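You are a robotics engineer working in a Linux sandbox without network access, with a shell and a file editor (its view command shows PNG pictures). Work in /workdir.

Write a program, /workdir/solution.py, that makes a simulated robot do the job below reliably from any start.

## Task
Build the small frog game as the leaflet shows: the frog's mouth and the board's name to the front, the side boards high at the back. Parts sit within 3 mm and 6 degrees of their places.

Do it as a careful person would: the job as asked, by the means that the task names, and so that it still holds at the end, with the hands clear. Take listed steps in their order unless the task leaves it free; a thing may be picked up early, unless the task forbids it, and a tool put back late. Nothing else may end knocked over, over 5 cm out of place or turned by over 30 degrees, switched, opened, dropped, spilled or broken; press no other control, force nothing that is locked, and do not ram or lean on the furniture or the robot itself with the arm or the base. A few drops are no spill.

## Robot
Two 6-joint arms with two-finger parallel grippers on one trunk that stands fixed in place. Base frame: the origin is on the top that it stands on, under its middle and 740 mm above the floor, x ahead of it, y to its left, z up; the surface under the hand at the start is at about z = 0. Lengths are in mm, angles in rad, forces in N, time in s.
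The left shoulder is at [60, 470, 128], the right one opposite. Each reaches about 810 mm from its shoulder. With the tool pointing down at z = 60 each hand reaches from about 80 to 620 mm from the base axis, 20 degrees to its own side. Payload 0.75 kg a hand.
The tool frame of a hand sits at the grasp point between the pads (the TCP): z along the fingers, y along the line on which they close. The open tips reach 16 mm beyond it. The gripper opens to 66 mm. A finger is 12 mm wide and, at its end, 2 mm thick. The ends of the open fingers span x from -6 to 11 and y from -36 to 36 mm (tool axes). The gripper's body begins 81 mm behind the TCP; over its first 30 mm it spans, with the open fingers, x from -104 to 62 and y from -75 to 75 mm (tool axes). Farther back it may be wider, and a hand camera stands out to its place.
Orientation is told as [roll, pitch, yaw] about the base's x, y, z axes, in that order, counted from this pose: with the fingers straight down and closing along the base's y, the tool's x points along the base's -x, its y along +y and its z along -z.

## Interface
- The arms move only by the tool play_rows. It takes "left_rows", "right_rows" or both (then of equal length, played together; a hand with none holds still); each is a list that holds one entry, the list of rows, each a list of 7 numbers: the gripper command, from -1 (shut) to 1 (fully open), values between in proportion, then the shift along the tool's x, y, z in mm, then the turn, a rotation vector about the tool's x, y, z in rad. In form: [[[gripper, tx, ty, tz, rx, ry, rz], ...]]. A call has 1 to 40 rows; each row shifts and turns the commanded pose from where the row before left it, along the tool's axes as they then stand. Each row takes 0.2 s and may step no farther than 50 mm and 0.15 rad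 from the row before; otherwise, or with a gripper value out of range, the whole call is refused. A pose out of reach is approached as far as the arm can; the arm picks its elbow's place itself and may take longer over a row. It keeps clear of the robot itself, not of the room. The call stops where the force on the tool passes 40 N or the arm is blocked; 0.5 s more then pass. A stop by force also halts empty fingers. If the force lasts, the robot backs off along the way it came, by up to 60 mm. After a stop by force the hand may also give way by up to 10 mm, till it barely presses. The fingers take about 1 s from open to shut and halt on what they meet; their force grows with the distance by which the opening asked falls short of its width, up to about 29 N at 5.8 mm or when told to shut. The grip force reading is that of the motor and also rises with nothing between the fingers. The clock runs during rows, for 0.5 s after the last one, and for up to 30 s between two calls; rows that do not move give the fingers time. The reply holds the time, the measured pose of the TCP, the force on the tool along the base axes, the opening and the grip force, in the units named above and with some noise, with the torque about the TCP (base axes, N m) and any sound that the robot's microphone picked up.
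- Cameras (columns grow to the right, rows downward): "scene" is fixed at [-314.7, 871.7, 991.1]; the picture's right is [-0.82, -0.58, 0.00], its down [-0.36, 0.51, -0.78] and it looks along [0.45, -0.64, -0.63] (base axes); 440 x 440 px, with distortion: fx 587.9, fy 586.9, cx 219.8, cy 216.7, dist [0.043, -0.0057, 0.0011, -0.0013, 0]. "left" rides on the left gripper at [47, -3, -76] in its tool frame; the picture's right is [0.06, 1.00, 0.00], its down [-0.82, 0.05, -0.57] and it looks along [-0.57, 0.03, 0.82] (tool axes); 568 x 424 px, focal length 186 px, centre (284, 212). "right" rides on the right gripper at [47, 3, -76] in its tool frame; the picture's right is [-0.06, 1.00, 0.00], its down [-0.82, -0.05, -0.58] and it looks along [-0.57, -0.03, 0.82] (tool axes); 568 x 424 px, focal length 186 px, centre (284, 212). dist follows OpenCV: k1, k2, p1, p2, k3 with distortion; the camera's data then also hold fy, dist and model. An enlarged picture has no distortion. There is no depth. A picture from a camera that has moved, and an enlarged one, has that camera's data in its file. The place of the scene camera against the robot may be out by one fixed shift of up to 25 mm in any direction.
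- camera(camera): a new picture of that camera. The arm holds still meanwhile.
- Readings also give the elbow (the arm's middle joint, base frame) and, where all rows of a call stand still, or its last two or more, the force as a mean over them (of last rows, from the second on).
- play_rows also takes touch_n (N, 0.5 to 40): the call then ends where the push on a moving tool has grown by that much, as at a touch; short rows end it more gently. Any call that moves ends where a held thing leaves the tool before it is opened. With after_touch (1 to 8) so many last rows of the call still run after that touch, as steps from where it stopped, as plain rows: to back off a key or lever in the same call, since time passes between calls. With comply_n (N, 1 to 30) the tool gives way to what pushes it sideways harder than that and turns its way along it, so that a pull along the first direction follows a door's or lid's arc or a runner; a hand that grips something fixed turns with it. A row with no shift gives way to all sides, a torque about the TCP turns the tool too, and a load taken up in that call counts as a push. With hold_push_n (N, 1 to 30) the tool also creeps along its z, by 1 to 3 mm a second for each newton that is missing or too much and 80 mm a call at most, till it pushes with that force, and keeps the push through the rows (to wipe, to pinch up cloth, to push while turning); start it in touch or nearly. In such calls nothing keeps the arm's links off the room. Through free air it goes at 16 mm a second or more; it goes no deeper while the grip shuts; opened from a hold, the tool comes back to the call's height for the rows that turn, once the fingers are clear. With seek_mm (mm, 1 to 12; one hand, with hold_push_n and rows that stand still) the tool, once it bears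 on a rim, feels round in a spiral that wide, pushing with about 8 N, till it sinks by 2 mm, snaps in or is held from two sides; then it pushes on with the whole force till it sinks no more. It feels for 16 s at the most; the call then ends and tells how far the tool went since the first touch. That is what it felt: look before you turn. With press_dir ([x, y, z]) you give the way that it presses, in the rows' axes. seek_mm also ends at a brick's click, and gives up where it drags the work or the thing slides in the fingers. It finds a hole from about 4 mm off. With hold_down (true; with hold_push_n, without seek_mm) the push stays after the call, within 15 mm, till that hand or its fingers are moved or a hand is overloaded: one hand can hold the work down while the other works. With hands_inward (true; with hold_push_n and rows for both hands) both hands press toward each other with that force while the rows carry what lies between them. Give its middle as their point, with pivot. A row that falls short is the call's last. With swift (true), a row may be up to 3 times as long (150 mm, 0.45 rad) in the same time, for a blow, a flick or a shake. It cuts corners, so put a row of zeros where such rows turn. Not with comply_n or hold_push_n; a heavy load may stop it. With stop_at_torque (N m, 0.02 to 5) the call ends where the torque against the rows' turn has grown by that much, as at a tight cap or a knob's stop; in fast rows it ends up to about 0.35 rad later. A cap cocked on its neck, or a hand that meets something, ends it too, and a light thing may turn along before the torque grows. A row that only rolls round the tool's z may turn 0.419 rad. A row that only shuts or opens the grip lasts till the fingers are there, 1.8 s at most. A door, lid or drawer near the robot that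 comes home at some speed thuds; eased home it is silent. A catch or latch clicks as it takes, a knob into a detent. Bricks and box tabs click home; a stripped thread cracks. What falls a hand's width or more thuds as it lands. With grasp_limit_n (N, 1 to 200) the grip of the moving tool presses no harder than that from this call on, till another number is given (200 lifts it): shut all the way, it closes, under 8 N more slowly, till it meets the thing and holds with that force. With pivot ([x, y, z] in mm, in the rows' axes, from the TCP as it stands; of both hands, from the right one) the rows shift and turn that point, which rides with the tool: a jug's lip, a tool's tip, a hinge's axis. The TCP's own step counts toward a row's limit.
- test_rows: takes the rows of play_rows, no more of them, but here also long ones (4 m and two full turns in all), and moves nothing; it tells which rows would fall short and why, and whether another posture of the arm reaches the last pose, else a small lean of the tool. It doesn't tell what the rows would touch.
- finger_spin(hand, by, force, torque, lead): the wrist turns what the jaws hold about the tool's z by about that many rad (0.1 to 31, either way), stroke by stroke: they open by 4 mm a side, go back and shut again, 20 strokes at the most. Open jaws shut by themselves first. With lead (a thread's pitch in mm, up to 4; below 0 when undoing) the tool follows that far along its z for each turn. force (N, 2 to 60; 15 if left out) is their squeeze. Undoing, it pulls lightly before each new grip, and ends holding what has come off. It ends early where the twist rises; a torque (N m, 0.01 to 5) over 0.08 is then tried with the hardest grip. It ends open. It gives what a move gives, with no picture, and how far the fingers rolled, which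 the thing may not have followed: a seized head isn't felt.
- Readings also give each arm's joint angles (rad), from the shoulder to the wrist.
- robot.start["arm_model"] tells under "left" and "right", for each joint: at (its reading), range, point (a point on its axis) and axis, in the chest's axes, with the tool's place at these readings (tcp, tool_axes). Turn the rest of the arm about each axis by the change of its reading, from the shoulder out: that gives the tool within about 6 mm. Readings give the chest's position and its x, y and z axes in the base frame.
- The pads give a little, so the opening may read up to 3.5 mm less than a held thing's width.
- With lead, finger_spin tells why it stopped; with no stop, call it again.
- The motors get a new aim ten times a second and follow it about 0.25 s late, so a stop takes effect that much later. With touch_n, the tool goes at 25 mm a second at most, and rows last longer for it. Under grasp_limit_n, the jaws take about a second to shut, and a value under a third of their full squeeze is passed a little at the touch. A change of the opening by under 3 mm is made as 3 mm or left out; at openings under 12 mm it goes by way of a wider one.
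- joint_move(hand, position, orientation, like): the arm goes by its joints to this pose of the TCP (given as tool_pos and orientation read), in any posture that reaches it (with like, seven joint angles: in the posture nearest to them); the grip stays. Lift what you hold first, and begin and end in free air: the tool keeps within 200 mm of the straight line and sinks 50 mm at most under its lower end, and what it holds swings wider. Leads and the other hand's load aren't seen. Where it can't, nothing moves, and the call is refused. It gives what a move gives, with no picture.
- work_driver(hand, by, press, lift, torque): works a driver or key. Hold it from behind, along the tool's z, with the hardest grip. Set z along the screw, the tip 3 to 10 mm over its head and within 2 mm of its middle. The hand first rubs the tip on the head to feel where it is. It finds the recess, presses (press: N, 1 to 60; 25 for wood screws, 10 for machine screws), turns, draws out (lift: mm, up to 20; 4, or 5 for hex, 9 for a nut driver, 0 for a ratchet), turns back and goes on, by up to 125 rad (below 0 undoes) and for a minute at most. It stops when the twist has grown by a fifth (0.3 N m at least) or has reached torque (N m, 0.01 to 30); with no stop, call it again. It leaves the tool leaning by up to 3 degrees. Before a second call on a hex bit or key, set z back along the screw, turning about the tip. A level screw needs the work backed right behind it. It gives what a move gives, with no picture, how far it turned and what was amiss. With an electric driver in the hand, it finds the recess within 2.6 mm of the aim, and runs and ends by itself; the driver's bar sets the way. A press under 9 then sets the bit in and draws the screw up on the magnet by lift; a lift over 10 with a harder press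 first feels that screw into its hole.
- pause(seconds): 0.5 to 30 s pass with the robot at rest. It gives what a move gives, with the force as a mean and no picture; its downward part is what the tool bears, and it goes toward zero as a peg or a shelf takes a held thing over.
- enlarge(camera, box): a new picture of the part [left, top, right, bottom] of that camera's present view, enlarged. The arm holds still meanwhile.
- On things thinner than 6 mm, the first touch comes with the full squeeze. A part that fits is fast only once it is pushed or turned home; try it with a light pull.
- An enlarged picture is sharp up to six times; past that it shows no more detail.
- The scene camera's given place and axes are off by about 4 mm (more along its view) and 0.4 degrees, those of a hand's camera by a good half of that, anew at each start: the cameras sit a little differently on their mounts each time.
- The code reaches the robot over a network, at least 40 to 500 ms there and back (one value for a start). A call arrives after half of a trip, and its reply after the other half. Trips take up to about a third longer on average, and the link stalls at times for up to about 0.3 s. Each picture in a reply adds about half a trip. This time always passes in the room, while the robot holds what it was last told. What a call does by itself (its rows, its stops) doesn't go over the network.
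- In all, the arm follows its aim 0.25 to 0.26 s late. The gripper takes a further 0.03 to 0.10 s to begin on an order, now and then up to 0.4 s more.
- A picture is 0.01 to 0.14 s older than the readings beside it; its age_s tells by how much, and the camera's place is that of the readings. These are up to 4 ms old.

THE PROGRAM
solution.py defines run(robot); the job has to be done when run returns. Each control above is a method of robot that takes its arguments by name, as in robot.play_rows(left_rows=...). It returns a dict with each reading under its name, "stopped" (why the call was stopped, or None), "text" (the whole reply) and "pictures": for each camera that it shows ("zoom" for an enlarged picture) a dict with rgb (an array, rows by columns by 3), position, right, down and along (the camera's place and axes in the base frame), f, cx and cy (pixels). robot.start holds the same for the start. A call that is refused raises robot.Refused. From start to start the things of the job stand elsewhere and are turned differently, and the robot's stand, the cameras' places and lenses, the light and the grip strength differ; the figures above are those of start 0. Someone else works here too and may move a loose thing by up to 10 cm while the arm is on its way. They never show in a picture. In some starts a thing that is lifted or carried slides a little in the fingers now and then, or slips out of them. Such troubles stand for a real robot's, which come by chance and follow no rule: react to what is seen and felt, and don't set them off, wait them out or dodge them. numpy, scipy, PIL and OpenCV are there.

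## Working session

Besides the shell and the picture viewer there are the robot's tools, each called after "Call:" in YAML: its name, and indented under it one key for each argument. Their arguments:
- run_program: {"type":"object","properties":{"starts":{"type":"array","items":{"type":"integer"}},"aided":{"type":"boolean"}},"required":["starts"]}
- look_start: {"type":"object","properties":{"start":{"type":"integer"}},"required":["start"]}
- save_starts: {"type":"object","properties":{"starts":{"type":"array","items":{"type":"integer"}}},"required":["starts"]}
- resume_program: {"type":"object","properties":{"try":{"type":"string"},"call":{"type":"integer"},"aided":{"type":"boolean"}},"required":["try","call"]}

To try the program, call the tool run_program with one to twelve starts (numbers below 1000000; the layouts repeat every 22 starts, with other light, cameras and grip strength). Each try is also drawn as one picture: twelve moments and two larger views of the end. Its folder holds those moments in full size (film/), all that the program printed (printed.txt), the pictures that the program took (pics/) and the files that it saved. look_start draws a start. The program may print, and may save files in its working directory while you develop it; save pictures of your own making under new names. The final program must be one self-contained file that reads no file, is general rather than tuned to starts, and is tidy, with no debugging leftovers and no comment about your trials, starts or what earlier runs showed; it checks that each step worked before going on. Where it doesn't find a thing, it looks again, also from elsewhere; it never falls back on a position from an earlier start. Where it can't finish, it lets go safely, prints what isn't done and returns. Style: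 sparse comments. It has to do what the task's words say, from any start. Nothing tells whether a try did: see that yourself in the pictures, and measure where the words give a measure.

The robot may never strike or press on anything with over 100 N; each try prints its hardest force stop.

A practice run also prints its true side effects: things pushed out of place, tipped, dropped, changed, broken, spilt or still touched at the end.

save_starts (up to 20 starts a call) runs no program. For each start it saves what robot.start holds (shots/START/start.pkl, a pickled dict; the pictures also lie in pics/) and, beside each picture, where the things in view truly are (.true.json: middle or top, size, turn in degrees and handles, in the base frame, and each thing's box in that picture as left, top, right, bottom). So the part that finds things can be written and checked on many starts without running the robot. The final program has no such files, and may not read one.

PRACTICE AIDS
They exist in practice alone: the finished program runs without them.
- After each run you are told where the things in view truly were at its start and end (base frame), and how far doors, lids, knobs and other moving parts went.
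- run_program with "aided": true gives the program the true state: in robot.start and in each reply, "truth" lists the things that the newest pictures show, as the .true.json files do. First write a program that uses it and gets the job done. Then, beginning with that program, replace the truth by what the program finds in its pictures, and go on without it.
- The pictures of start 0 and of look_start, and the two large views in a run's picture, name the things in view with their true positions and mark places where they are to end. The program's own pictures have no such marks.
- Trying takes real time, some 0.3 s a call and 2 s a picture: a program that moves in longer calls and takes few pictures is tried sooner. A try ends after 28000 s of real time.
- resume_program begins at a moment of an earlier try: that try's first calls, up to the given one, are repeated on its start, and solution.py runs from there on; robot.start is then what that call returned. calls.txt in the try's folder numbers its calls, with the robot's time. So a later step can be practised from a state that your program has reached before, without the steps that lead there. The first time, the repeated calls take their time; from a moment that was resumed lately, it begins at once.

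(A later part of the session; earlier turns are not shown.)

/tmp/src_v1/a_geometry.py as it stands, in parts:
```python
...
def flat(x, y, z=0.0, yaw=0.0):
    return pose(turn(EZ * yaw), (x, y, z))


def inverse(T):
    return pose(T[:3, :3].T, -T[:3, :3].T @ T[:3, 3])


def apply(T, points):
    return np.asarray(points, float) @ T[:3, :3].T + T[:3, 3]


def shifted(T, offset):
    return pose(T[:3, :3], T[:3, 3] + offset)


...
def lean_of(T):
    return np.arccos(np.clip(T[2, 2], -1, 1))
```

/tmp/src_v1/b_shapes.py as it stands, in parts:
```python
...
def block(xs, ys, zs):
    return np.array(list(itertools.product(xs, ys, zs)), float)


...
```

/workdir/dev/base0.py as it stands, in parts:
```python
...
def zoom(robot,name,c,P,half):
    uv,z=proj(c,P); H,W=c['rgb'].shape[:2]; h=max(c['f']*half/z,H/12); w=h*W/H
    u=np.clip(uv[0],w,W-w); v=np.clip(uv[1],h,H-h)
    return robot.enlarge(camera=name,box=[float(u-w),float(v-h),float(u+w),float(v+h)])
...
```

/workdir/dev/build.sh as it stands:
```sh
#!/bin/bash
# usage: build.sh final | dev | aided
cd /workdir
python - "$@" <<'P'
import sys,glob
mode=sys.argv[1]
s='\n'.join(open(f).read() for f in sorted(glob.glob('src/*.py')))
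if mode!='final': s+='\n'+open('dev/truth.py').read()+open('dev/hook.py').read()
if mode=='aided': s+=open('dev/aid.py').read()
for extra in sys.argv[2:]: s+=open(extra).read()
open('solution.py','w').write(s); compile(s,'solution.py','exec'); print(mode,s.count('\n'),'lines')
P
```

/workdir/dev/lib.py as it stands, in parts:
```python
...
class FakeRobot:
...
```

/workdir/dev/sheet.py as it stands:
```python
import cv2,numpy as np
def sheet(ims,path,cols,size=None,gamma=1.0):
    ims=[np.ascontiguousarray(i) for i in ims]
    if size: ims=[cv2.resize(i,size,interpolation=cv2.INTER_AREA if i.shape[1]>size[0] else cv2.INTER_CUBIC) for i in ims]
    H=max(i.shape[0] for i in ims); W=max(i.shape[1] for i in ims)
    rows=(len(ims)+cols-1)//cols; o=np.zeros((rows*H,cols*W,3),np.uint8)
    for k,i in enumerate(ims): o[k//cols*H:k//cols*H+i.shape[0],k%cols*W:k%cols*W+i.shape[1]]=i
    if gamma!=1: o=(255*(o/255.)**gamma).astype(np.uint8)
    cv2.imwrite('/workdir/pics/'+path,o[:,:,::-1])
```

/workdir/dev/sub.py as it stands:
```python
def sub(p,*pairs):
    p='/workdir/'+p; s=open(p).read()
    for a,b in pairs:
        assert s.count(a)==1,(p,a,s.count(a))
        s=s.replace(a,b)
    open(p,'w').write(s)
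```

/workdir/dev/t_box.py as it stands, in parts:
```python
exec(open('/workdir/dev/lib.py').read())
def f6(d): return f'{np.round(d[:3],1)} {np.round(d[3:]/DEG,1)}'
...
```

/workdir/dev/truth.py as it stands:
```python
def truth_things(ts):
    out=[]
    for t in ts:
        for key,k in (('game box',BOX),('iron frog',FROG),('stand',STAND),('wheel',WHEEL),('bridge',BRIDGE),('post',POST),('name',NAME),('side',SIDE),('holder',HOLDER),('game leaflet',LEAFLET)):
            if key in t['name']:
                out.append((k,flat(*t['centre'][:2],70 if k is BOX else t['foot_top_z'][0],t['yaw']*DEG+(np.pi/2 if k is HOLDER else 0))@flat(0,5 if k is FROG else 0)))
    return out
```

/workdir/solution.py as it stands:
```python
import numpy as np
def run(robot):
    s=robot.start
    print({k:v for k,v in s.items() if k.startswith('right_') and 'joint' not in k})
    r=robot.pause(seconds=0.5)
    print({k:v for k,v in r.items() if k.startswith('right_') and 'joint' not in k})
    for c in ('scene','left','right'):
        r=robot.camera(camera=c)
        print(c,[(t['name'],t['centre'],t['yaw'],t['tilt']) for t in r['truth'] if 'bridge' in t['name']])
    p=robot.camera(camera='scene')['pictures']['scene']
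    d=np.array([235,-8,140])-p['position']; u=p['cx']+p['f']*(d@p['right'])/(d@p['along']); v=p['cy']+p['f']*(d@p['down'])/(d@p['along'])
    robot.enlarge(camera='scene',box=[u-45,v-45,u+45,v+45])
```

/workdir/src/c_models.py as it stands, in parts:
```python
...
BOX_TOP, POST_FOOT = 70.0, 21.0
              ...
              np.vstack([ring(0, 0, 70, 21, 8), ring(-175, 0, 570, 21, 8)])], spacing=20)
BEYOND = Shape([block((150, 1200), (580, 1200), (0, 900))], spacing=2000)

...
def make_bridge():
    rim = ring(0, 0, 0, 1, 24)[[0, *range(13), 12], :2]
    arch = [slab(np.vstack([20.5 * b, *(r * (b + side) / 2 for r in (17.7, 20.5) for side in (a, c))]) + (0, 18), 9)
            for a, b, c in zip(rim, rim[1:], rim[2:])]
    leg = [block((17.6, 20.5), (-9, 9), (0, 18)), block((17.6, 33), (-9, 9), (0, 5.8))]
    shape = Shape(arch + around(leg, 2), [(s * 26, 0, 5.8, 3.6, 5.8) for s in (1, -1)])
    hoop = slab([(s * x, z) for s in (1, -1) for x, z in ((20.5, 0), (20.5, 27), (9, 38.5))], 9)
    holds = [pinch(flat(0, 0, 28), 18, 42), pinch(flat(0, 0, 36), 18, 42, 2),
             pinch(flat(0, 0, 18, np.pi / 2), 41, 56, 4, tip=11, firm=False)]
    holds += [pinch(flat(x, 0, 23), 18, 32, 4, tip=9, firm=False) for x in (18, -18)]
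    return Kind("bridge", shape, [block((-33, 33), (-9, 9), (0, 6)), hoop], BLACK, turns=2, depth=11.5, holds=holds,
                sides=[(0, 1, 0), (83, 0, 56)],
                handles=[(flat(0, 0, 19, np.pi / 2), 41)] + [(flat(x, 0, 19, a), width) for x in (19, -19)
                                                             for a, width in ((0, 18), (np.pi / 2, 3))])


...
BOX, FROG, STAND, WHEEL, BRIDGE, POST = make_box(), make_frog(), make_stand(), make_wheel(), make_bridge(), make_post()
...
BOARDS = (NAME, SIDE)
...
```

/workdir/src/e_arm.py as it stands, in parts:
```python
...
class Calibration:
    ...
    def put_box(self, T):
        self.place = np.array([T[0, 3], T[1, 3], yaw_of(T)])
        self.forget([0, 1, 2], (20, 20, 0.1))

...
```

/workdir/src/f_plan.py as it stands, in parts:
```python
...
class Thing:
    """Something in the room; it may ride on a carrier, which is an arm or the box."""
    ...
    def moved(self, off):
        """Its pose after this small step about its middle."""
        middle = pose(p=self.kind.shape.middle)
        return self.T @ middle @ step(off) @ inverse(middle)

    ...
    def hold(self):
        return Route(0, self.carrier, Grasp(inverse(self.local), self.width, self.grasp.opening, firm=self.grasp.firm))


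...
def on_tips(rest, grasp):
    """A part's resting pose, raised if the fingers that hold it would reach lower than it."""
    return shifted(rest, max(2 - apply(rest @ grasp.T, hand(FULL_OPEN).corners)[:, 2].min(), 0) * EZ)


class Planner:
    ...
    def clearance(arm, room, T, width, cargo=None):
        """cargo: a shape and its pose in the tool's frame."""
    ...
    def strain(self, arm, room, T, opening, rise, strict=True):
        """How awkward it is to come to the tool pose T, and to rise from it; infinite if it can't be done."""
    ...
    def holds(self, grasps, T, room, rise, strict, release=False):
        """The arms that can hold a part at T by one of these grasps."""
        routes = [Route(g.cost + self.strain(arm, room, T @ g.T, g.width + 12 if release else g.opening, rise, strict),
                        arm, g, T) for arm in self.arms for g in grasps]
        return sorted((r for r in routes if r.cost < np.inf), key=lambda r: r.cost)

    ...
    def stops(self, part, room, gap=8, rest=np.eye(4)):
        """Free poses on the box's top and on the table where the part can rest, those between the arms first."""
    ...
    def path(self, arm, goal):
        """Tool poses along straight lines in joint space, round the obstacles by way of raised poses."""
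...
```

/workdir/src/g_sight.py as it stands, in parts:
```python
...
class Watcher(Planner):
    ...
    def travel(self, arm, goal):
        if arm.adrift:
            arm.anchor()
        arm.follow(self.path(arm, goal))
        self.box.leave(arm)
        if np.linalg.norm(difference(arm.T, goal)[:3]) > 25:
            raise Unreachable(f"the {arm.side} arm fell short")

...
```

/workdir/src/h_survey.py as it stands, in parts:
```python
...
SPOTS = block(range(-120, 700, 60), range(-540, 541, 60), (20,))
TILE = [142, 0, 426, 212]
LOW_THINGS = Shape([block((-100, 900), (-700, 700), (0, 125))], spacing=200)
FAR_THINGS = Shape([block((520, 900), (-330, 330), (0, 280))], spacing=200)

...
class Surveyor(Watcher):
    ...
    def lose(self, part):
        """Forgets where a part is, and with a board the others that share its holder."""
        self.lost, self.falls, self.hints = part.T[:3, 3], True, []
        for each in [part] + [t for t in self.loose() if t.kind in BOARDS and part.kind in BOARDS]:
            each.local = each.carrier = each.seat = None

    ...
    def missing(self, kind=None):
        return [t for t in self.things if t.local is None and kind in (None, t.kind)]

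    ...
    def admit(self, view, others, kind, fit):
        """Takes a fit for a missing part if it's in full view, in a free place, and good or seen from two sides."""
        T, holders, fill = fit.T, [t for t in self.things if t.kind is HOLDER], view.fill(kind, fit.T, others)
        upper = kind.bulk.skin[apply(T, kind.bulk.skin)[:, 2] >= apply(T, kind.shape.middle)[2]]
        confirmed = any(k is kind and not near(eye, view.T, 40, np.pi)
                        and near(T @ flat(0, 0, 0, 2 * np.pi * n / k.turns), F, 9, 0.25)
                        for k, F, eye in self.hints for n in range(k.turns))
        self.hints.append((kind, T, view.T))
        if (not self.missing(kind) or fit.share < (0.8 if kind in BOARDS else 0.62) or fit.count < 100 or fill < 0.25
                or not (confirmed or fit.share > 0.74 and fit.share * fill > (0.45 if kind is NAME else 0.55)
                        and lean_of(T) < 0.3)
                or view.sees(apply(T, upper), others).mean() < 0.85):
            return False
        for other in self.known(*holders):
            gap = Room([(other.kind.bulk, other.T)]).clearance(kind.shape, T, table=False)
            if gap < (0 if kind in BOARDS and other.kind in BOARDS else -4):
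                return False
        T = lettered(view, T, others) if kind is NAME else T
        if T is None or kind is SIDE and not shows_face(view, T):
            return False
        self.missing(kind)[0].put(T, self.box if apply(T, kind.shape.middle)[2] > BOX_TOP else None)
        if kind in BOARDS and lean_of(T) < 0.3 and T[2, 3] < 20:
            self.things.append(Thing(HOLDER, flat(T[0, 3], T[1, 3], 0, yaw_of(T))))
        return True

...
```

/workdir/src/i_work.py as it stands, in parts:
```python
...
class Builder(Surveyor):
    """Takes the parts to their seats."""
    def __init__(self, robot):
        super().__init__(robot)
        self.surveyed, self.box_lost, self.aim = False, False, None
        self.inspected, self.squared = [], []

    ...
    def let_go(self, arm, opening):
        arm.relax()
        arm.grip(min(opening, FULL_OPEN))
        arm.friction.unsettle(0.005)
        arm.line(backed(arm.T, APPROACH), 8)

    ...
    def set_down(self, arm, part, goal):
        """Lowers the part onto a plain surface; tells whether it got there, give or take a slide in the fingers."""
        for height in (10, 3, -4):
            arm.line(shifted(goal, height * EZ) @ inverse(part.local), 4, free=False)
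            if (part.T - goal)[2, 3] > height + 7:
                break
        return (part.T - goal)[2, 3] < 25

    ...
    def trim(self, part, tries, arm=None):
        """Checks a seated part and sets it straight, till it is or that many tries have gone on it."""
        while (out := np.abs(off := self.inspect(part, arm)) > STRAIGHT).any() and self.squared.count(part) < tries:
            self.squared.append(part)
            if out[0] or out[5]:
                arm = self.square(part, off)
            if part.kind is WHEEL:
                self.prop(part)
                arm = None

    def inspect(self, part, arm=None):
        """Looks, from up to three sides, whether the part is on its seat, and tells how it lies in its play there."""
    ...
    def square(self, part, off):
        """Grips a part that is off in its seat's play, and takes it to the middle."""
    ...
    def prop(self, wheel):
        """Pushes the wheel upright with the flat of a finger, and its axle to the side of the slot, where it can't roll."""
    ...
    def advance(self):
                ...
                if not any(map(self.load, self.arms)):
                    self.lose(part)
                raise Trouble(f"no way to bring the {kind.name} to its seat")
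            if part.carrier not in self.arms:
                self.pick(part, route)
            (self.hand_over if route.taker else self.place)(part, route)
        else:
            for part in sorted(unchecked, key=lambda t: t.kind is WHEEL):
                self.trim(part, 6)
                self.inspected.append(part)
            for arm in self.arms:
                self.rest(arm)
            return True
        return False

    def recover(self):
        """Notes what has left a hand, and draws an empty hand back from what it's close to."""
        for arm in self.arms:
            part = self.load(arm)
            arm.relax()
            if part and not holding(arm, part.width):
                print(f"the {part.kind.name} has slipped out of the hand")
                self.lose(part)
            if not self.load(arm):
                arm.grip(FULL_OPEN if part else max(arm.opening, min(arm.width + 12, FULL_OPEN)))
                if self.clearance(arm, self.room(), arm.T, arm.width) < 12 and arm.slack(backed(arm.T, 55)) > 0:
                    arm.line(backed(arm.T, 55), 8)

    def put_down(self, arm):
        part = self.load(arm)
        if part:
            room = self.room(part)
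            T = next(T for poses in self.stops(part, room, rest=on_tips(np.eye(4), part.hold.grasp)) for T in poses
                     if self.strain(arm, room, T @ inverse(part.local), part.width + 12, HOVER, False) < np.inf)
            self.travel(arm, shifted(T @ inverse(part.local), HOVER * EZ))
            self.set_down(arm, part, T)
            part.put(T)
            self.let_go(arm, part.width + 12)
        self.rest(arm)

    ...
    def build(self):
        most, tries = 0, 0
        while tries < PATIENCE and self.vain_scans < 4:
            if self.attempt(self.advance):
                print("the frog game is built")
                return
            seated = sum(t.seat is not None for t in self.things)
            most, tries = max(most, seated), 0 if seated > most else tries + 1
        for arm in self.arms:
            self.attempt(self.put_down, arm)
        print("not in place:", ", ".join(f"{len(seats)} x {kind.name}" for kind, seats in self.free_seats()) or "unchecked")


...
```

Call:
resume_program:
  try: "044_start20"
  call: 166
  aided: true

```text
start 20: the program ran to its end; ended at 430 s after 6 calls; force stops 0; side effects: fg bridge0 is still touched; picture: runs/048_start20/film.png
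truly, at the start (base frame, mm): frog game box middle [327.0, 52.0, 44.0], turned 0.0 degrees; grooved corner post middle [446.0, -324.0, 35.0], turned 38.0 degrees; grooved corner post middle [336.0, -489.0, 35.0], turned -87.0 degrees; grooved corner post middle [87.0, -140.0, 35.0], turned 30.0 degrees; grooved corner post middle [432.0, -190.0, 35.0], turned 24.0 degrees; green name board middle [397.0, 350.0, 60.0], turned 4.0 degrees; red side board middle [400.0, 302.0, 40.0], turned 4.0 degrees; red side board middle [404.0, 254.0, 40.0], turned 4.0 degrees; green iron frog middle [230.0, -295.0, 30.0], turned -110.0 degrees; black mill stand middle [344.0, -226.0, 22.0], turned -119.0 degrees; brass paddle wheel middle [330.0, -372.0, 15.0], turned 82.0 degrees; black iron bridge middle [212.0, -140.0, 19.0], turned -136.0 degrees; black iron bridge middle [44.0, -290.0, 19.0], turned -133.0 degrees; frog game leaflet middle [642.0, 32.0, 133.0], turned -88.0 degrees; wooden board holder middle [400.0, 302.0, 10.0], turned -86.0 degrees
truly, at the end (base frame, mm): frog game box middle [327.0, 52.0, 44.0], turned 0.0 degrees; grooved corner post middle [446.0, -324.0, 35.0], turned 38.0 degrees; grooved corner post middle [87.0, -140.0, 35.0], turned 30.0 degrees; grooved corner post middle [432.0, -190.0, 35.0], turned 24.0 degrees; green name board middle [397.0, 350.0, 60.0], turned 4.0 degrees; red side board middle [400.0, 302.0, 40.0], turned 4.0 degrees; red side board middle [404.0, 254.0, 40.0], turned 4.0 degrees; green iron frog middle [327.0, 60.0, 100.0], turned 0.0 degrees; black mill stand middle [326.0, -13.0, 92.0], turned -180.0 degrees; brass paddle wheel middle [326.0, -12.0, 103.0], turned 0.0 degrees; black iron bridge middle [211.0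, -141.0, 98.0], turned -136.0 degrees; black iron bridge middle [418.0, -8.0, 89.0], turned 0.0 degrees; wooden board holder middle [400.0, 302.0, 10.0], turned -86.0 degrees
{'right_tool_pos': [208.6, -135.5, 108.1], 'right_orientation': [0.017, -0.023, 0.803], 'right_wrist_force': [-0.7, -0.4, -2.1], 'right_torque': [0.02, -0.04, -0.03], 'right_grip_width': 13.4, 'right_finger_force': 33.0, 'right_elbow': [94.0, -394.0, 421.9]}
{'right_tool_pos': [208.8, -135.4, 108.5], 'right_orientation': [0.017, -0.023, 0.803], 'right_wrist_force': [-0.6, -0.4, -3.0], 'right_mean force': [-0.27, 0.18, -2.3], 'right_torque': [0.04, -0.01, -0.01], 'right_grip_width': 13.4, 'right_finger_force': 32.8, 'right_elbow': [94.0, -394.0, 421.9]}
scene [('black iron bridge', [211.0, -141.0, 98.0], -136.0, 1), ('black iron bridge', [418.0, -8.0, 89.0], 0.0, 0)]
left [('black iron bridge', [211.0, -141.0, 98.0], -136.0, 1), ('black iron bridge', [418.0, -8.0, 89.0], 0.0, 0)]
right [('black iron bridge', [211.0, -141.0, 98.0], -136.0, 1), ('black iron bridge', [418.0, -8.0, 89.0], 0.0, 0)]
```

```bash
cd /workdir && dev/build.sh final
cat > /tmp/p92.py <<'P'
exec(open('/workdir/dev/lib.py').read())
R=FakeRobot(4); W=Builder(R)
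W.box.put_box(flat(277,29,70,-176*DEG))
for kind,seats in STEPS:
    for s in seats:
        t=W.missing(kind)[0]; t.put(W.box.T@s,W.box); t.seat=s
wheel=next(t for t in W.things if t.kind is WHEEL)
W.things.append(Thing(LEAFLET,flat(624,-29,0,-79*DEG)))
for flip in (0,np.pi):
  wheel.put(W.box.T@wheel.seat@flat(0,0,0,flip),W.box)
  room=W.room(wheel)
  for sign in (1,-1):
    push = 12.5 * sign * np.cross(wheel.T[:3, 0], EZ)
    for route in W.holds(WHEEL.twists, wheel.moved(np.eye(6)[3] * sign * PROP_LEAN), room, 0, False, True):
        print(sign,route.arm.side,'%.1f'%route.cost,'%.1f'%W.clearance(route.arm, room, shifted(route.goal @ route.grasp.T, push), 54))
  for a in (0,10,20,30,40,-10,-20,-30,-40):
    print(a,[ (r.arm.side,round(r.cost,1)) for r in W.holds(WHEEL.twists, wheel.moved(np.array([2,0,0,a*DEG,0,0])), room, 0, False, True)][:3])
P
python /tmp/p92.py; ls runs/044_start92/pics/*.png | tail -32 | sed 's/.*\///' | tr '\n' ' '; python - <<'P'
import glob,cv2,sys,numpy as np
sys.path.insert(0,'/workdir/dev'); from sheet import sheet
fs=sorted(glob.glob('/workdir/runs/044_start92/pics/*zoom.png'))[-12:]
ims=[]
for f in fs:
    im=cv2.imread(f)[:,:,::-1].copy(); im=cv2.resize((255*(im/255.)**.75).astype(np.uint8),(426,318)); cv2.putText(im,f.split('/')[-1][:-4],(4,16),0,.55,(255,255,0),2); ims.append(im)
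sheet(ims,'a.png',4)
P
```

```text
final 2011 lines
1 left 1.4 8.0
1 left 1.4 8.0
1 left 2.0 3.7
1 left 2.0 3.7
1 left 2.5 6.3
1 left 2.6 6.3
1 left 3.1 -6.6
1 left 3.3 -6.6
1 left 5.2 3.2
1 left 5.4 3.2
1 left 8.2 3.0
1 left 9.9 3.0
-1 left 1.6 -6.7
-1 left 1.6 -6.7
-1 left 2.0 -7.7
-1 left 2.6 -7.6
-1 left 3.1 -7.7
-1 left 3.6 -7.7
-1 right 3.6 -7.7
-1 right 3.7 -7.7
-1 left 4.1 -7.6
-1 right 4.3 -7.6
-1 left 5.3 -7.7
-1 right 5.8 -7.7
-1 left 5.9 -7.7
-1 left 7.9 -7.7
-1 left 8.3 -7.6
-1 right 8.8 -7.6
0 [('left', np.float64(0.8)), ('left', np.float64(0.8)), ('left', np.float64(1.5))]
10 [('left', np.float64(1.5)), ('left', np.float64(1.5)), ('left', np.float64(2.1))]
20 []
30 []
40 []
-10 [('left', np.float64(1.9)), ('left', np.float64(1.9)), ('left', np.float64(2.1))]
-20 []
-30 []
-40 []
1 left 1.6 -6.7
1 left 1.6 -6.7
1 left 2.0 -7.7
1 left 2.6 -7.6
1 left 3.1 -7.7
1 left 3.6 -7.7
1 right 3.6 -7.7
1 right 3.7 -7.7
1 left 4.1 -7.6
1 right 4.3 -7.6
1 left 5.3 -7.7
1 right 5.8 -7.7
1 left 5.9 -7.7
1 left 7.9 -7.7
1 left 8.3 -7.6
1 right 8.8 -7.6
-1 left 1.4 8.0
-1 left 1.4 8.0
-1 left 2.0 3.7
-1 left 2.0 3.7
-1 left 2.5 6.3
-1 left 2.6 6.3
-1 left 3.1 -6.6
-1 left 3.3 -6.6
-1 left 5.2 3.2
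-1 left 5.4 3.2
-1 left 8.2 3.0
-1 left 9.9 3.0
0 [('left', np.float64(0.8)), ('left', np.float64(0.8)), ('left', np.float64(1.5))]
10 [('left', np.float64(1.9)), ('left', np.float64(1.9)), ('left', np.float64(2.1))]
20 []
30 []
40 []
-10 [('left', np.float64(1.5)), ('left', np.float64(1.5)), ('left', np.float64(2.1))]
-20 []
-30 []
-40 []
639_zoom.png 641_left.png 642_zoom.png 644_left.png 645_zoom.png 647_left.png 648_zoom.png 650_right.png 651_zoom.png 654_right.png 655_zoom.png 657_right.png 658_zoom.png 661_left.png 662_zoom.png 664_left.png 665_zoom.png 667_left.png 668_zoom.png 671_left.png 686_left.png 687_zoom.png 693_left.png 694_zoom.png 700_left.png 701_zoom.png 707_left.png 708_zoom.png 714_left.png 715_zoom.png 721_left.png 722_zoom.png 
```

View /workdir/pics/a.png

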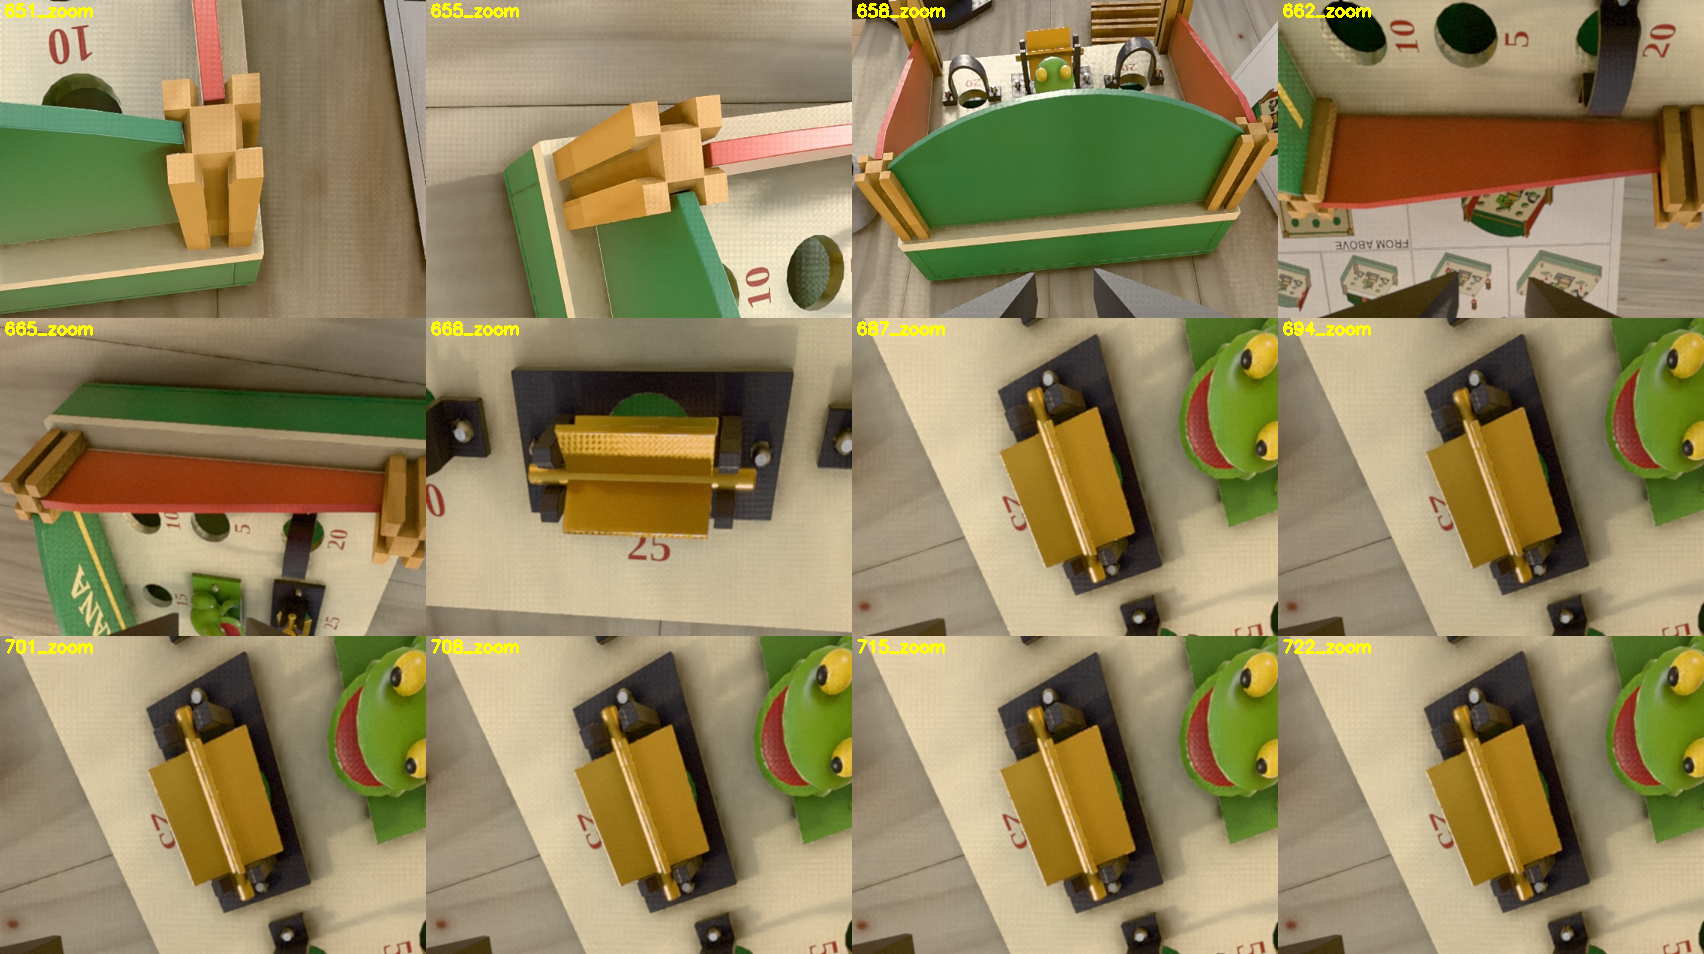

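```bash
cd /workdir && nproc && free -g | head -2 && cat src/b_shapes.py && grep -h "STOP" runs/04[23]*/log.txt runs/03[68]*/log.txt | cut -c1-200 | head -20; grep -h " grip .* 0 ->" runs/042*/log.txt | awk '{print int($NF)}' | sort -n | uniq -c | tr '\n' ';'; grep -h "TROUBLE" runs/04[23]*/log.txt runs/03[68]*/log.txt | sed -E 's/^\[[0-9]+\] TROUBLE //; s/ t [0-9]+$//' | cut -c1-70 | sort | uniq -c | sort -rn
```

```text
2
               total        used        free      shared  buff/cache   available
Mem:               3           0           3           0           0           3

# ------------------------------------------------------------------ shapes

class Shape:
    """A body made of convex solids, with sample points on its edges and on the rims of its holes.
    A pale one shows only by its outline, and is lighter and less green than what is round it."""

    def __init__(self, solids, holes=(), spacing=2.0, pale=False):
        self.solids, self.pale = [np.array(s, float) for s in solids], pale
        self.corners = np.vstack(self.solids)
        hulls = [ConvexHull(s) for s in self.solids]
        planes = [np.unique(np.round(h.equations, 5), axis=0) for h in hulls]
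        self.planes = np.vstack(planes)
        self.first = np.cumsum([0] + [len(p) for p in planes[:-1]])
        rows = []
        for hull in hulls:
            for i, neighbours in enumerate(hull.neighbors):
                for k, j in enumerate(neighbours):
                    n1, n2 = hull.equations[[i, j], :3]
                    if i < j and n1 @ n2 < 0.9999:
                        a, b = hull.points[np.delete(hull.simplices[i], k)]
                        rows += self._along(a, b, n1, n2, spacing)
        rows = np.array(rows)
        P, n1, n2 = rows[:, :3], rows[:, 6:9], rows[:, 9:12]
        rows = list(rows[(self.distance(P + 0.3 * n1 - 0.05 * n2) > 0) & (self.distance(P + 0.3 * n2 - 0.05 * n1) > 0)])
        count = len(rows)
        for x, y, z, r, depth in holes:
            rim = ring(x, y, z, r, 24)
            for a, b in zip(rim, np.roll(rim, -1, axis=0)):
                wall = unit([x, y, z] - (a + b) / 2)
                rows += self._along(a, b, wall, EZ, spacing / 2)
                rows += self._along(a - depth * EZ, b - depth * EZ, wall, -EZ, spacing / 2, depth, 2 * r)
        rows = np.array(rows)
        self.P, self.tangent, self.n1, self.n2 = (rows[:, k:k + 3] for k in (0, 3, 6, 9))
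        self.depth, self.bore = rows[:, 12], rows[:, 13]
        self.sharp = (np.arange(len(rows)) < count) & (np.sum(self.n1 * self.n2, axis=1) < 0.75) & (not pale)
        self.middle = (self.corners.min(0) + self.corners.max(0)) / 2
        self.radius = np.linalg.norm(self.corners - self.middle, axis=1).max()
        self.skin = np.vstack([self.corners, self.P])

    @staticmethod
    def _along(a, b, n1, n2, spacing, depth=0, bore=1):
        n = max(1, round(np.linalg.norm((b - a) / spacing)))
        return [[*(a + (b - a) * (i + 0.5) / n), *unit(b - a), *n1, *n2, depth, bore] for i in range(n)]

    def distance(self, points):
        """A lower bound of the points' distance; negative inside."""
        d = points @ self.planes[:, :3].T + self.planes[:, 3]
        return np.maximum.reduceat(d, self.first, axis=1).min(axis=1)

    def hides(self, points, eye, margin=-0.15):
        start = (points @ self.planes[:, :3].T + self.planes[:, 3] - margin).astype(np.float32)
        rate = (self.planes[:, :3] @ eye + self.planes[:, 3] - margin).astype(np.float32) - start
        t = -start / np.where(np.abs(rate) < 1e-6, 1e-6, rate)
        enter = np.maximum.reduceat(np.where(rate <= -1e-6, t, 0), self.first, axis=1)
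        leave = np.minimum.reduceat(np.where(rate > -1e-6, t, 1), self.first, axis=1)
        return (np.maximum(enter, 0) < np.minimum(leave, 1)).any(axis=1)


class Room:
    """The table and a set of obstacles, each a shape with its pose."""

    def __init__(self, items):
        self.items = [(shape, inverse(T), apply(T, shape.skin)) for shape, T in items]
        self.low = np.array([skin.min(0) for _, _, skin in self.items])
        self.high = np.array([skin.max(0) for _, _, skin in self.items])

    def distance(self, points):
        return np.min([shape.distance(apply(into, points)) for shape, into, _ in self.items], axis=0)

    def clearance(self, shape, T, least=30.0, table=True):
        points, back = apply(T, shape.skin), inverse(T)
        low, high = points.min(0), points.max(0)
        least = min(least, low[2]) if table else least
        near = max(least, 0)
        for i in np.flatnonzero(((self.low < high + near) & (self.high > low - near)).all(axis=1)):
            other, into, skin = self.items[i]
            least = min(least, other.distance(apply(into, points)).min(), shape.distance(apply(back, skin)).min())
        return least


def block(xs, ys, zs):
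    return np.array(list(itertools.product(xs, ys, zs)), float)


def ring(x, y, z, r, n=16):
    a = np.arange(n) * 2 * np.pi / n
    return np.stack([x + r * np.cos(a), y + r * np.sin(a), np.full(n, z)], axis=1)


def drum(x, y, zs, r, n=8):
    return np.vstack([ring(x, y, z, r, n) for z in zs])


def slab(outline, half):
    """An outline in x and z, drawn out along y."""
    return np.array([(x, y, z) for x, z in outline for y in (-half, half)], float)


def egg(centre, radii, pitch=0.0):
    ball = np.vstack([ring(0, 0, np.sin(a), np.cos(a), 16) for a in np.linspace(-1.2, 1.2, 7)] + [EZ, -EZ])
    return apply(pose(turn(EX * pitch), centre), ball * radii)


def around(solids, count):
    return [apply(flat(0, 0, 0, 2 * np.pi * k / count), s) for k in range(count) for s in solids]

[80] STOP stopped in row 21 (right hand): the held thing left the tool; the commanded pose is now the measured one [294.3, 467.6, 275.0] [128.9, -158.4, 156.0] 66.0 0.0
[294] STOP stopped in row 11 (right hand): the held thing left the tool; the commanded pose is now the measured one [292.6, 469.2, 277.2] [376.4, -355.7, 117.8] 38.4 0.0
[74] STOP stopped in row 6 (right hand): the held thing left the tool; the commanded pose is now the measured one [284.2, 466.3, 272.4] [245.1, 127.2, 181.1] 65.9 0.0
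[225] STOP stopped in row 10 (left hand): the held thing left the tool; the commanded pose is now the measured one [415.5, 269.5, 118.0] [291.8, -469.4, 276.2] 0.0 18.5
[288] STOP stopped in row 11 (right hand): the held thing left the tool; the commanded pose is now the measured one [291.7, 466.9, 271.3] [105.5, -159.7, 201.3] 38.2 0.0
[338] STOP stopped in row 8 (right hand): the held thing left the tool; the commanded pose is now the measured one [295.1, 467.1, 269.1] [316.6, -249.3, 170.8] 62.1 0.0
[82] STOP stopped in row 11 (right hand): the held thing left the tool; the commanded pose is now the measured one [298.0, 475.1, 274.4] [270.6, -485.2, 103.3] 65.9 0.0
[82] STOP stopped in row 11 (right hand): the held thing left the tool; the commanded pose is now the measured one [294.5, 470.0, 271.4] [240.5, -189.8, 104.0] 66.1 0.8
[63] STOP stopped in row 9 (right hand): the held thing left the tool; the commanded pose is now the measured one [292.9, 470.6, 270.2] [278.3, -352.0, 91.0] 66.1 0.0
[353] STOP stopped in row 11 (right hand): the held thing left the tool; the commanded pose is now the measured one [290.4, 473.6, 274.5] [347.6, -492.5, 126.4] 50.1 0.0
[372] STOP stopped in row 33 (right hand): the held thing left the tool; the commanded pose is now the measured one [292.8, 472.2, 275.2] [88.5, -147.3, 88.9] 62.2 0.0
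[409] STOP stopped in row 15 (right hand): the held thing left the tool; the commanded pose is now the measured one [291.9, 472.3, 274.3] [216.7, -136.5, 163.7] 66.1 0.0
[476] STOP stopped in row 8 (left hand): the held thing left the tool; the commanded pose is now the measured one [248.9, 358.9, 162.6] [286.9, -473.5, 273.3] 0.0 38.1
[148] STOP stopped in row 12 (right hand): the held thing left the tool; the commanded pose is now the measured one [290.9, 467.6, 267.8] [349.4, -206.1, 133.4] 66.0 0.0
      1 1;     35 4;     47 5;      5 12;     19 13;      2 14;      1 17;     36 24;     49 25;      1 27;      3 28;      3 29;      5 32;      6 33;      3 34;      4 35;     21 the side board won't go in
     19 no way to bring the bridge to its seat
     12 no way to bring the side board to its seat
     11 no way to bring the post to its seat
      7 the side board has shifted in the hand
      7 the post has shifted in the hand
      7 the bridge has shifted in the hand
      6 the left arm fell short
      5 the box isn't where it was
      5 stopped in row 11 (right hand): the held thing left the tool; the comm
      4 the post won't go in
      3 the post doesn't sit right
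      3 the frog won't go in
      2 the side board isn't where it was
      2 the post has moved
      2 the name board won't go in
      2 the name board isn't where it was
      2 the frog isn't where it was
      2 the frog has shifted in the hand
      2 not found: name board
      2 
      1 the side board doesn't sit right
      1 the paddle wheel won't go in
      1 the paddle wheel has shifted in the hand
      1 the name board has shifted in the hand
      1 the mill stand was missed
      1 the mill stand isn't where it was
      1 stopped in row 9 (right hand): the held thing left the tool; the comma
      1 stopped in row 8 (right hand): the held thing left the tool; the comma
      1 stopped in row 8 (left hand): the held thing left the tool; the comman
      1 stopped in row 6 (right hand): the held thing left the tool; the comma
      1 stopped in row 33 (right hand): the held thing left the tool; the comm
      1 stopped in row 21 (right hand): the held thing left the tool; the comm
      1 stopped in row 15 (right hand): the held thing left the tool; the comm
      1 stopped in row 12 (right hand): the held thing left the tool; the comm
      1 stopped in row 10 (left hand): the held thing left the tool; the comma
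      1 not found: post
```

```bash
cd /workdir && grep -l "left hand): the held thing left" runs/0[2-4]*/log.txt; for f in $(grep -l "left hand): the held thing left" runs/0[2-4]*/log.txt); do echo "== $f"; grep -B7 -A14 -m1 "STOP.*left hand): the held thing left" $f | grep -v "settle\|#.*sight_box" | sed -E 's/ +/ /g' | cut -c1-210; cat ${f%log.txt}printed.txt | tail -3; done
```

```text
runs/022_start14/log.txt
runs/027_start19/log.txt
runs/038_start23/log.txt
runs/043_start75/log.txt
== runs/022_start14/log.txt
[910] PLAN name board left from [204.1 71. 70.2] to [203.2 69.1 70. ] tilt 15 cost 6.4 t 1802
[911] travel left [206.6 105.1 215.3] off [ 4.3 -1. 1.9] [-0.1 0.1 -0.4]
[913] #277 sight_standing name board share 1.00 n 126 moved [ 5.4 0.2 -0.1] [0.5 0. 0. ] | vs truth [-1.3 -3.3 0.1] [ 0.2 -0.1 -179.3]
[919] grip left 0 -> 5.2
[921] STOP stopped in row 25 (left hand): the held thing left the tool; the commanded pose is now the measured one [202.5, 46.3, 255.6] [282.0, -480.6, 274.5] 0.0 65.8
[921] TROUBLE stopped in row 25 (left hand): the held thing left the tool; the commanded pose is now the measured one t 1825
[923] grip left 66.0 -> 65.5
[925] grip right 66.0 -> 65.8
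[925] SCAN [272.2 69.6 188. ] ['name board']
[926] travel left [271.1 114.9 303. ] off [-0.1 -1.9 3.9] [1. 0.3 0.1]
[927] #278 tile left [250.6 96.1 380.3] [('green name board', [177.0, 25.0, 68.0], -179.0, 89), ('brass paddle wheel', [410.0, 60.0, 103.0], -81.0, 9)]
[928] travel left [187.4 66.3 241.9] off [ 2.6 -1.4 0.3] [ 0.2 0.3 -0.1]
[929] #279 tile left [146.5 44.3 312.5] [('green name board', [177.0, 25.0, 68.0], -179.0, 89), ('brass paddle wheel', [410.0, 60.0, 103.0], -81.0, 9)]
[930] travel left [330.3 175.5 303.1] off [-1.6 0. -0.6] [-0.4 0.2 -0.1]
[931] #280 tile left [325.4 147.6 383.5] [('green name board', [177.0, 25.0, 68.0], -179.0, 89), ('brass paddle wheel', [410.0, 60.0, 103.0], -81.0, 9)]
[931] lead frog share 0.77 n 201 fill 0.86 [339.8 52.2 70.3] | vs truth [ 4.2 -5.4 0.3] [ 0.3 -0. 0.8]
[932] travel left [211.1 54.9 233. ] off [1.3 2.5 5.1] [-0.4 -0.9 0. ]
[933] #281 tile left [187.2 34.9 308.4] [('green name board', [177.0, 25.0, 68.0], -179.0, 89), ('brass paddle wheel', [410.0, 60.0, 103.0], -81.0, 9)]
[934] travel left [290.1 470. 270. ] off [-1.9 0.6 -1.8] [ 1.1 -0.4 -0.2]
not found: name board
not in place: 1 x name board, 2 x side board
calls 1015 pics 323 real 3600 cpu 314
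== runs/027_start19/log.txt
[558] PLAN name board left from [391.9 368.9 7.3] to [221.9 172.2 70. ] tilt 1 cost 0.2 t 1180
[559] travel right [ 290.1 -469.8 270. ] off [-0.1 -1.4 4. ] [-0.8 0.5 0.1]
[560] travel left [395.1 369.5 162.3] off [ 4. -2. -0.] [-0.2 0.2 0.1]
[561] #191 sight_standing name board share 1.00 n 131 moved [-2.2 1.8 -0.1] [0.5 0.1 0. ] | vs truth [2.7 3.1 1.1] [-0.2 0.1 -0.6]
[565] grip left 0 -> 5.1
[567] STOP stopped in row 5 (left hand): the held thing left the tool; the commanded pose is now the measured one [406.3, 361.8, 246.3] [285.4, -473.6, 264.1] 0.0 38.1
[567] TROUBLE stopped in row 5 (left hand): the held thing left the tool; the commanded pose is now the measured one t 1196
[569] grip left 66.0 -> 65.6
[571] grip right 50.1 -> 50.0
[571] SCAN [415.6 359.4 160.4] ['name board']
[572] travel left [430.5 357.8 242.2] off [0.9 0. 2.4] [-0.1 -1.3 -0.8]
[573] #192 tile left [384.9 374.7 314.4] [('green name board', [407.0, 370.0, 59.0], -27.0, 12), ('brass paddle wheel', [229.0, -10.0, 103.0], -177.0, 7)]
[573] lead name board share 0.57 n 131 fill 0.92 [394.9 404. 18.8] | vs truth [-26.2 24.8 12.8] [10.3 13.1 -1.6]
[573] lead name board share 0.78 n 157 fill 0.74 [363.7 391.8 9.2] | vs truth [-48.5 -0.2 3.2] [ -6.5 -10.3 -176.7]
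[573] lead name board share 0.81 n 154 fill 0.72 [362.2 391.4 5.8] | vs truth [-49.7 -1.2 -0.2] [ -2.9 -11.2 -176.6]
[574] travel left [388.3 426.8 258.7] off [-1. 0.4 -0.8] [-0.2 -0. -0.1]
[575] #193 tile left [412.2 485.6 322.5] [('green name board', [407.0, 370.0, 59.0], -27.0, 12), ('brass paddle wheel', [229.0, -10.0, 103.0], -177.0, 7)]
[575] lead name board share 0.99 n 298 fill 0.90 [406.3 360.8 7. ] | vs truth [ 3.6 -8.6 1. ] [ 0.6 18.9 178.5]
[575] lead name board share 0.99 n 298 fill 0.91 [406.3 360.8 7. ] | vs truth [ 3.6 -8.6 1. ] [ 0.6 18.9 178.5]
[576] travel left [361.9 276.9 232.5] off [-0.1 -0.1 -0.6] [-0.1 -0. 0.2]
the side board has moved
the frog game is built
calls 799 pics 267 real 2049 cpu 266
== runs/038_start23/log.txt
[468] PLAN name board left from [278.4 365.8 7.9] to [441.2 16. 70. ] tilt 28 cost 7.4 t 957
[469] travel right [ 290. -470. 270.] off [ 2.8 0.8 -2. ] [ 0. -0.6 0.1]
[470] travel left [212.5 361. 150.9] off [ 0.2 0.6 -2.4] [-0.6 -0.3 -0.4]
[471] #144 sight_standing name board share 1.00 n 121 moved [-1.8 -0.3 0.4] [-0.4 0. -0.6] | vs truth [-3.4 1.5 2.3] [ 0.5 -0.3 0.5]
[475] grip left 0 -> 5.3
[476] STOP stopped in row 8 (left hand): the held thing left the tool; the commanded pose is now the measured one [248.9, 358.9, 162.6] [286.9, -473.5, 273.3] 0.0 38.1
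[476] TROUBLE stopped in row 8 (left hand): the held thing left the tool; the commanded pose is now the measured one t 976
[478] grip left 66.0 -> 66.1
[480] grip right 50.1 -> 50.1
[480] SCAN [280.8 362.2 77.5] ['name board', 'side board', 'side board']
[482] travel left [235.8 358.3 232.7] off [ 1.9 -1.6 3.5] [ 0.3 0.3 -0.5]
[483] #145 tile left [264.9 362.5 314.6] [('brass paddle wheel', [260.0, 7.0, 103.0], 91.0, 9)]
[483] lead side board share 0.98 n 173 fill 0.93 [278. 269.1 5.9] | vs truth [-3.9 1.1 -0.1] [-0.4 -0.4 0.5]
[483] lead side board share 0.89 n 204 fill 0.77 [277. 317.1 5.7] | vs truth [-4. 1.2 -0.3] [-0.2 -0.3 0.5]
[483] lead side board share 0.89 n 204 fill 0.77 [276.9 317.1 5.8] | vs truth [-4. 1.2 -0.2] [-0.3 -0.4 0.5]
[483] lead side board share 0.98 n 173 fill 0.93 [278. 269.1 5.9] | vs truth [-4. 1.1 -0.1] [-0.4 -0.4 0.5]
[483] lead name board share 1.00 n 124 fill 1.00 [263.8 364.7 6.5] | vs truth [-3.2 1.8 0.5] [0.2 0. 0.8]
[483] lead name board share 1.00 n 128 fill 0.99 [261.9 364. 7.5] | vs truth [-5.1 1.1 1.5] [-0.3 1.1 0.8]
[485] travel left [251.5 240.1 238.4] off [0.9 0.1 0.3] [ 0. -0.1 0.5]
[486] #146 tile left [244. 177.7 301.8] [('brass paddle wheel', [260.0, 7.0, 103.0], 91.0, 9)]
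the name board has slipped out of the hand
the frog game is built
calls 670 pics 209 real 1893 cpu 313
== runs/043_start75/log.txt
[216] PLAN side board left from [351.4 300.8 6.3] to [320. 0. 200.] tilt 15 cost 16.8 handover t 476
[217] travel right [ 290.1 -469.9 270. ] off [ 2.9 1.5 -5.6] [-0.5 -1.4 0. ]
[218] travel left [429.2 261.2 116. ] off [-2.4 5.7 2.4] [-0.3 -0.4 -0.8]
[219] #68 sight_standing side board share 0.94 n 63 moved [ 0.3 -2. -0.5] [ 0.1 0. -0.1] | vs truth [ 1.1 -2.9 -0.2] [-0.2 -0.1 -0.4]
[224] grip left 0 -> 5.0
[225] STOP stopped in row 10 (left hand): the held thing left the tool; the commanded pose is now the measured one [415.5, 269.5, 118.0] [291.8, -469.4, 276.2] 0.0 18.5
[225] TROUBLE stopped in row 10 (left hand): the held thing left the tool; the commanded pose is now the measured one t 496
[227] grip left 66.0 -> 66.0
[229] grip right 30.5 -> 30.4
[229] SCAN [353.5 298. 76.3] ['side board', 'side board']
[231] travel left [371.7 298.1 241.7] off [-1.6 0.6 -2.5] [-0.1 -0.2 -0.3]
[232] #69 tile left [328.5 312.5 318.5] []
[232] lead side board share 0.83 n 162 fill 0.87 [345.3 247.6 6.5] | vs truth [19.7 -2.7 0.5] [ -0.1 0.2 175.9]
[232] lead side board share 0.83 n 161 fill 0.86 [345.2 247.7 6.6] | vs truth [19.6 -2.7 0.6] [ -0.2 0.2 175.9]
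[232] lead side board share 0.89 n 125 fill 0.95 [366.2 290.4 13.2] | vs truth [ 8.6 -2.9 7.2] [-15.3 1.6 179.3]
[232] lead side board share 0.84 n 112 fill 0.96 [358. 295.5 6.2] | vs truth [-1.1 -2.2 0.2] [-0. -0.1 0.1]
[233] travel left [323.5 219.2 239.5] off [1.8 1.4 1.4] [-0.2 0.1 0.2]
[234] #70 tile left [298.5 160.9 299. ] []
[234] ADMIT side board share 0.98 n 205 fill 0.91 [357.9 296.2 8.4] | vs truth [-1.4 -1.7 2.4] [ 1.9 -1. -0.4]
[234] ADMIT side board share 0.99 n 203 fill 0.94 [326.7 258.2 8.7] | vs truth [-1.6 -1.8 2.7] [ 1.3 -1. -0.7]
the side board isn't where it was
the frog game is built
calls 365 pics 119 real 1059 cpu 171
```

```bash
cd /workdir && python - <<'P'
import sys; sys.path.insert(0,'dev')
from sub import sub
sub('src/c_models.py',
 ("block((150, 1200), (580, 1200), (0, 900))","block((340, 1200), (580, 1200), (0, 900))"),
 ("sides=[(0, 1, 0), (83, 0, 56)],","sides=[(0, 1, 0), (83, 0, 56), (0, 0, 1)],"))
sub('src/h_survey.py',
 ("""            if gap < (0 if kind in BOARDS and other.kind in BOARDS else -4):
""","""            sunk = other.kind is BOX and lean_of(T) > 0.3 and apply(T, kind.shape.middle)[2] > BOX_TOP
            if gap < (0 if kind in BOARDS and other.kind in BOARDS else -HOLE_SINK if sunk else -4):
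"""),
 ("""TILE = [142, 0, 426, 212]
""","""TILE = [142, 0, 426, 212]
HOLE_SINK = 16.0
"""))
sub('src/i_work.py',
 ("""            if out[0] or out[5]:
                arm = self.square(part, off)
            if part.kind is WHEEL:
                self.prop(part)
                arm = None
""","""            if out[0] or out[5]:
                arm = self.square(part, off * (1, 1, 1, 0, 0, 1))
            if part.kind is WHEEL:
                self.prop(part)
                arm = None
        return not out.any()
"""),
 ('''"""Checks a seated part and sets it straight, till it is or that many tries have gone on it."""''',
  '''"""Checks a seated part and sets it straight, with that many tries in all; tells whether it is straight."""'''),
 ("""                self.trim(part, 6)
                self.inspected.append(part)
""","""                self.inspected[part] = self.trim(part, 6)
"""),
 ("self.inspected, self.squared = [], []","self.inspected, self.squared = {}, []"),
 ("""                print(f"the {part.kind.name} has slipped out of the hand")
                self.lose(part)
""","""                wedged = arm.width > 1.5
                print(f"the {part.kind.name} has slipped {'in' if wedged else 'out of'} the hand")
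                if wedged:
                    self.put_down(arm)
                self.lose(part)
"""),
 ("""            T = next(T for poses in self.stops(part, room, rest=on_tips(np.eye(4), part.hold.grasp)) for T in poses
                     if self.strain(arm, room, T @ inverse(part.local), part.width + 12, HOVER, False) < np.inf)
            self.travel(arm, shifted(T @ inverse(part.local), HOVER * EZ))
            self.set_down(arm, part, T)
            part.put(T)
            self.let_go(arm, part.width + 12)
""","""            T = next(T for gap in (50, 8) for poses in self.stops(part, room, gap, on_tips(np.eye(4), part.hold.grasp))
                     for T in poses if T[2, 3] < BOX_TOP - 1
                     and self.strain(arm, room, T @ inverse(part.local), FULL_OPEN, HOVER, False) < np.inf)
            self.travel(arm, shifted(T @ inverse(part.local), HOVER * EZ))
            self.set_down(arm, part, T)
            part.put(T)
            self.let_go(arm, FULL_OPEN)
"""),
 ("""                print("the frog game is built")
""","""                askew = [part.kind.name for part, straight in self.inspected.items() if not straight]
                print("seated but not straight: " + ", ".join(askew) if askew else "the frog game is built")
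"""))
P
grep -n "inspected" src/*.py; grep -n "stops(" src/*.py
```

```text
src/i_work.py:19:        self.inspected, self.squared = {}, []
src/i_work.py:275:        due, unchecked = self.free_seats(), [t for t in self.things if t.seat is not None and t not in self.inspected]
src/i_work.py:301:                self.inspected[part] = self.trim(part, 6)
src/i_work.py:351:                askew = [part.kind.name for part, straight in self.inspected.items() if not straight]
src/f_plan.py:151:        return cheapest([best, self.stopover(self.stops(part, room), room, holds, takers, strict)])
src/f_plan.py:192:            stops = self.stops(part, room, 40, on_tips(part.kind.laid(h.grasp.T[:3, 2], SET_TILT), h.grasp))
src/f_plan.py:201:        return self.stopover(self.stops(part, room, 40, part.kind.laid(-part.T[2, :3])), room, holds[:3], takers, False)
src/f_plan.py:203:    def stops(self, part, room, gap=8, rest=np.eye(4)):
src/i_work.py:327:            T = next(T for gap in (50, 8) for poses in self.stops(part, room, gap, on_tips(np.eye(4), part.hold.grasp))
```

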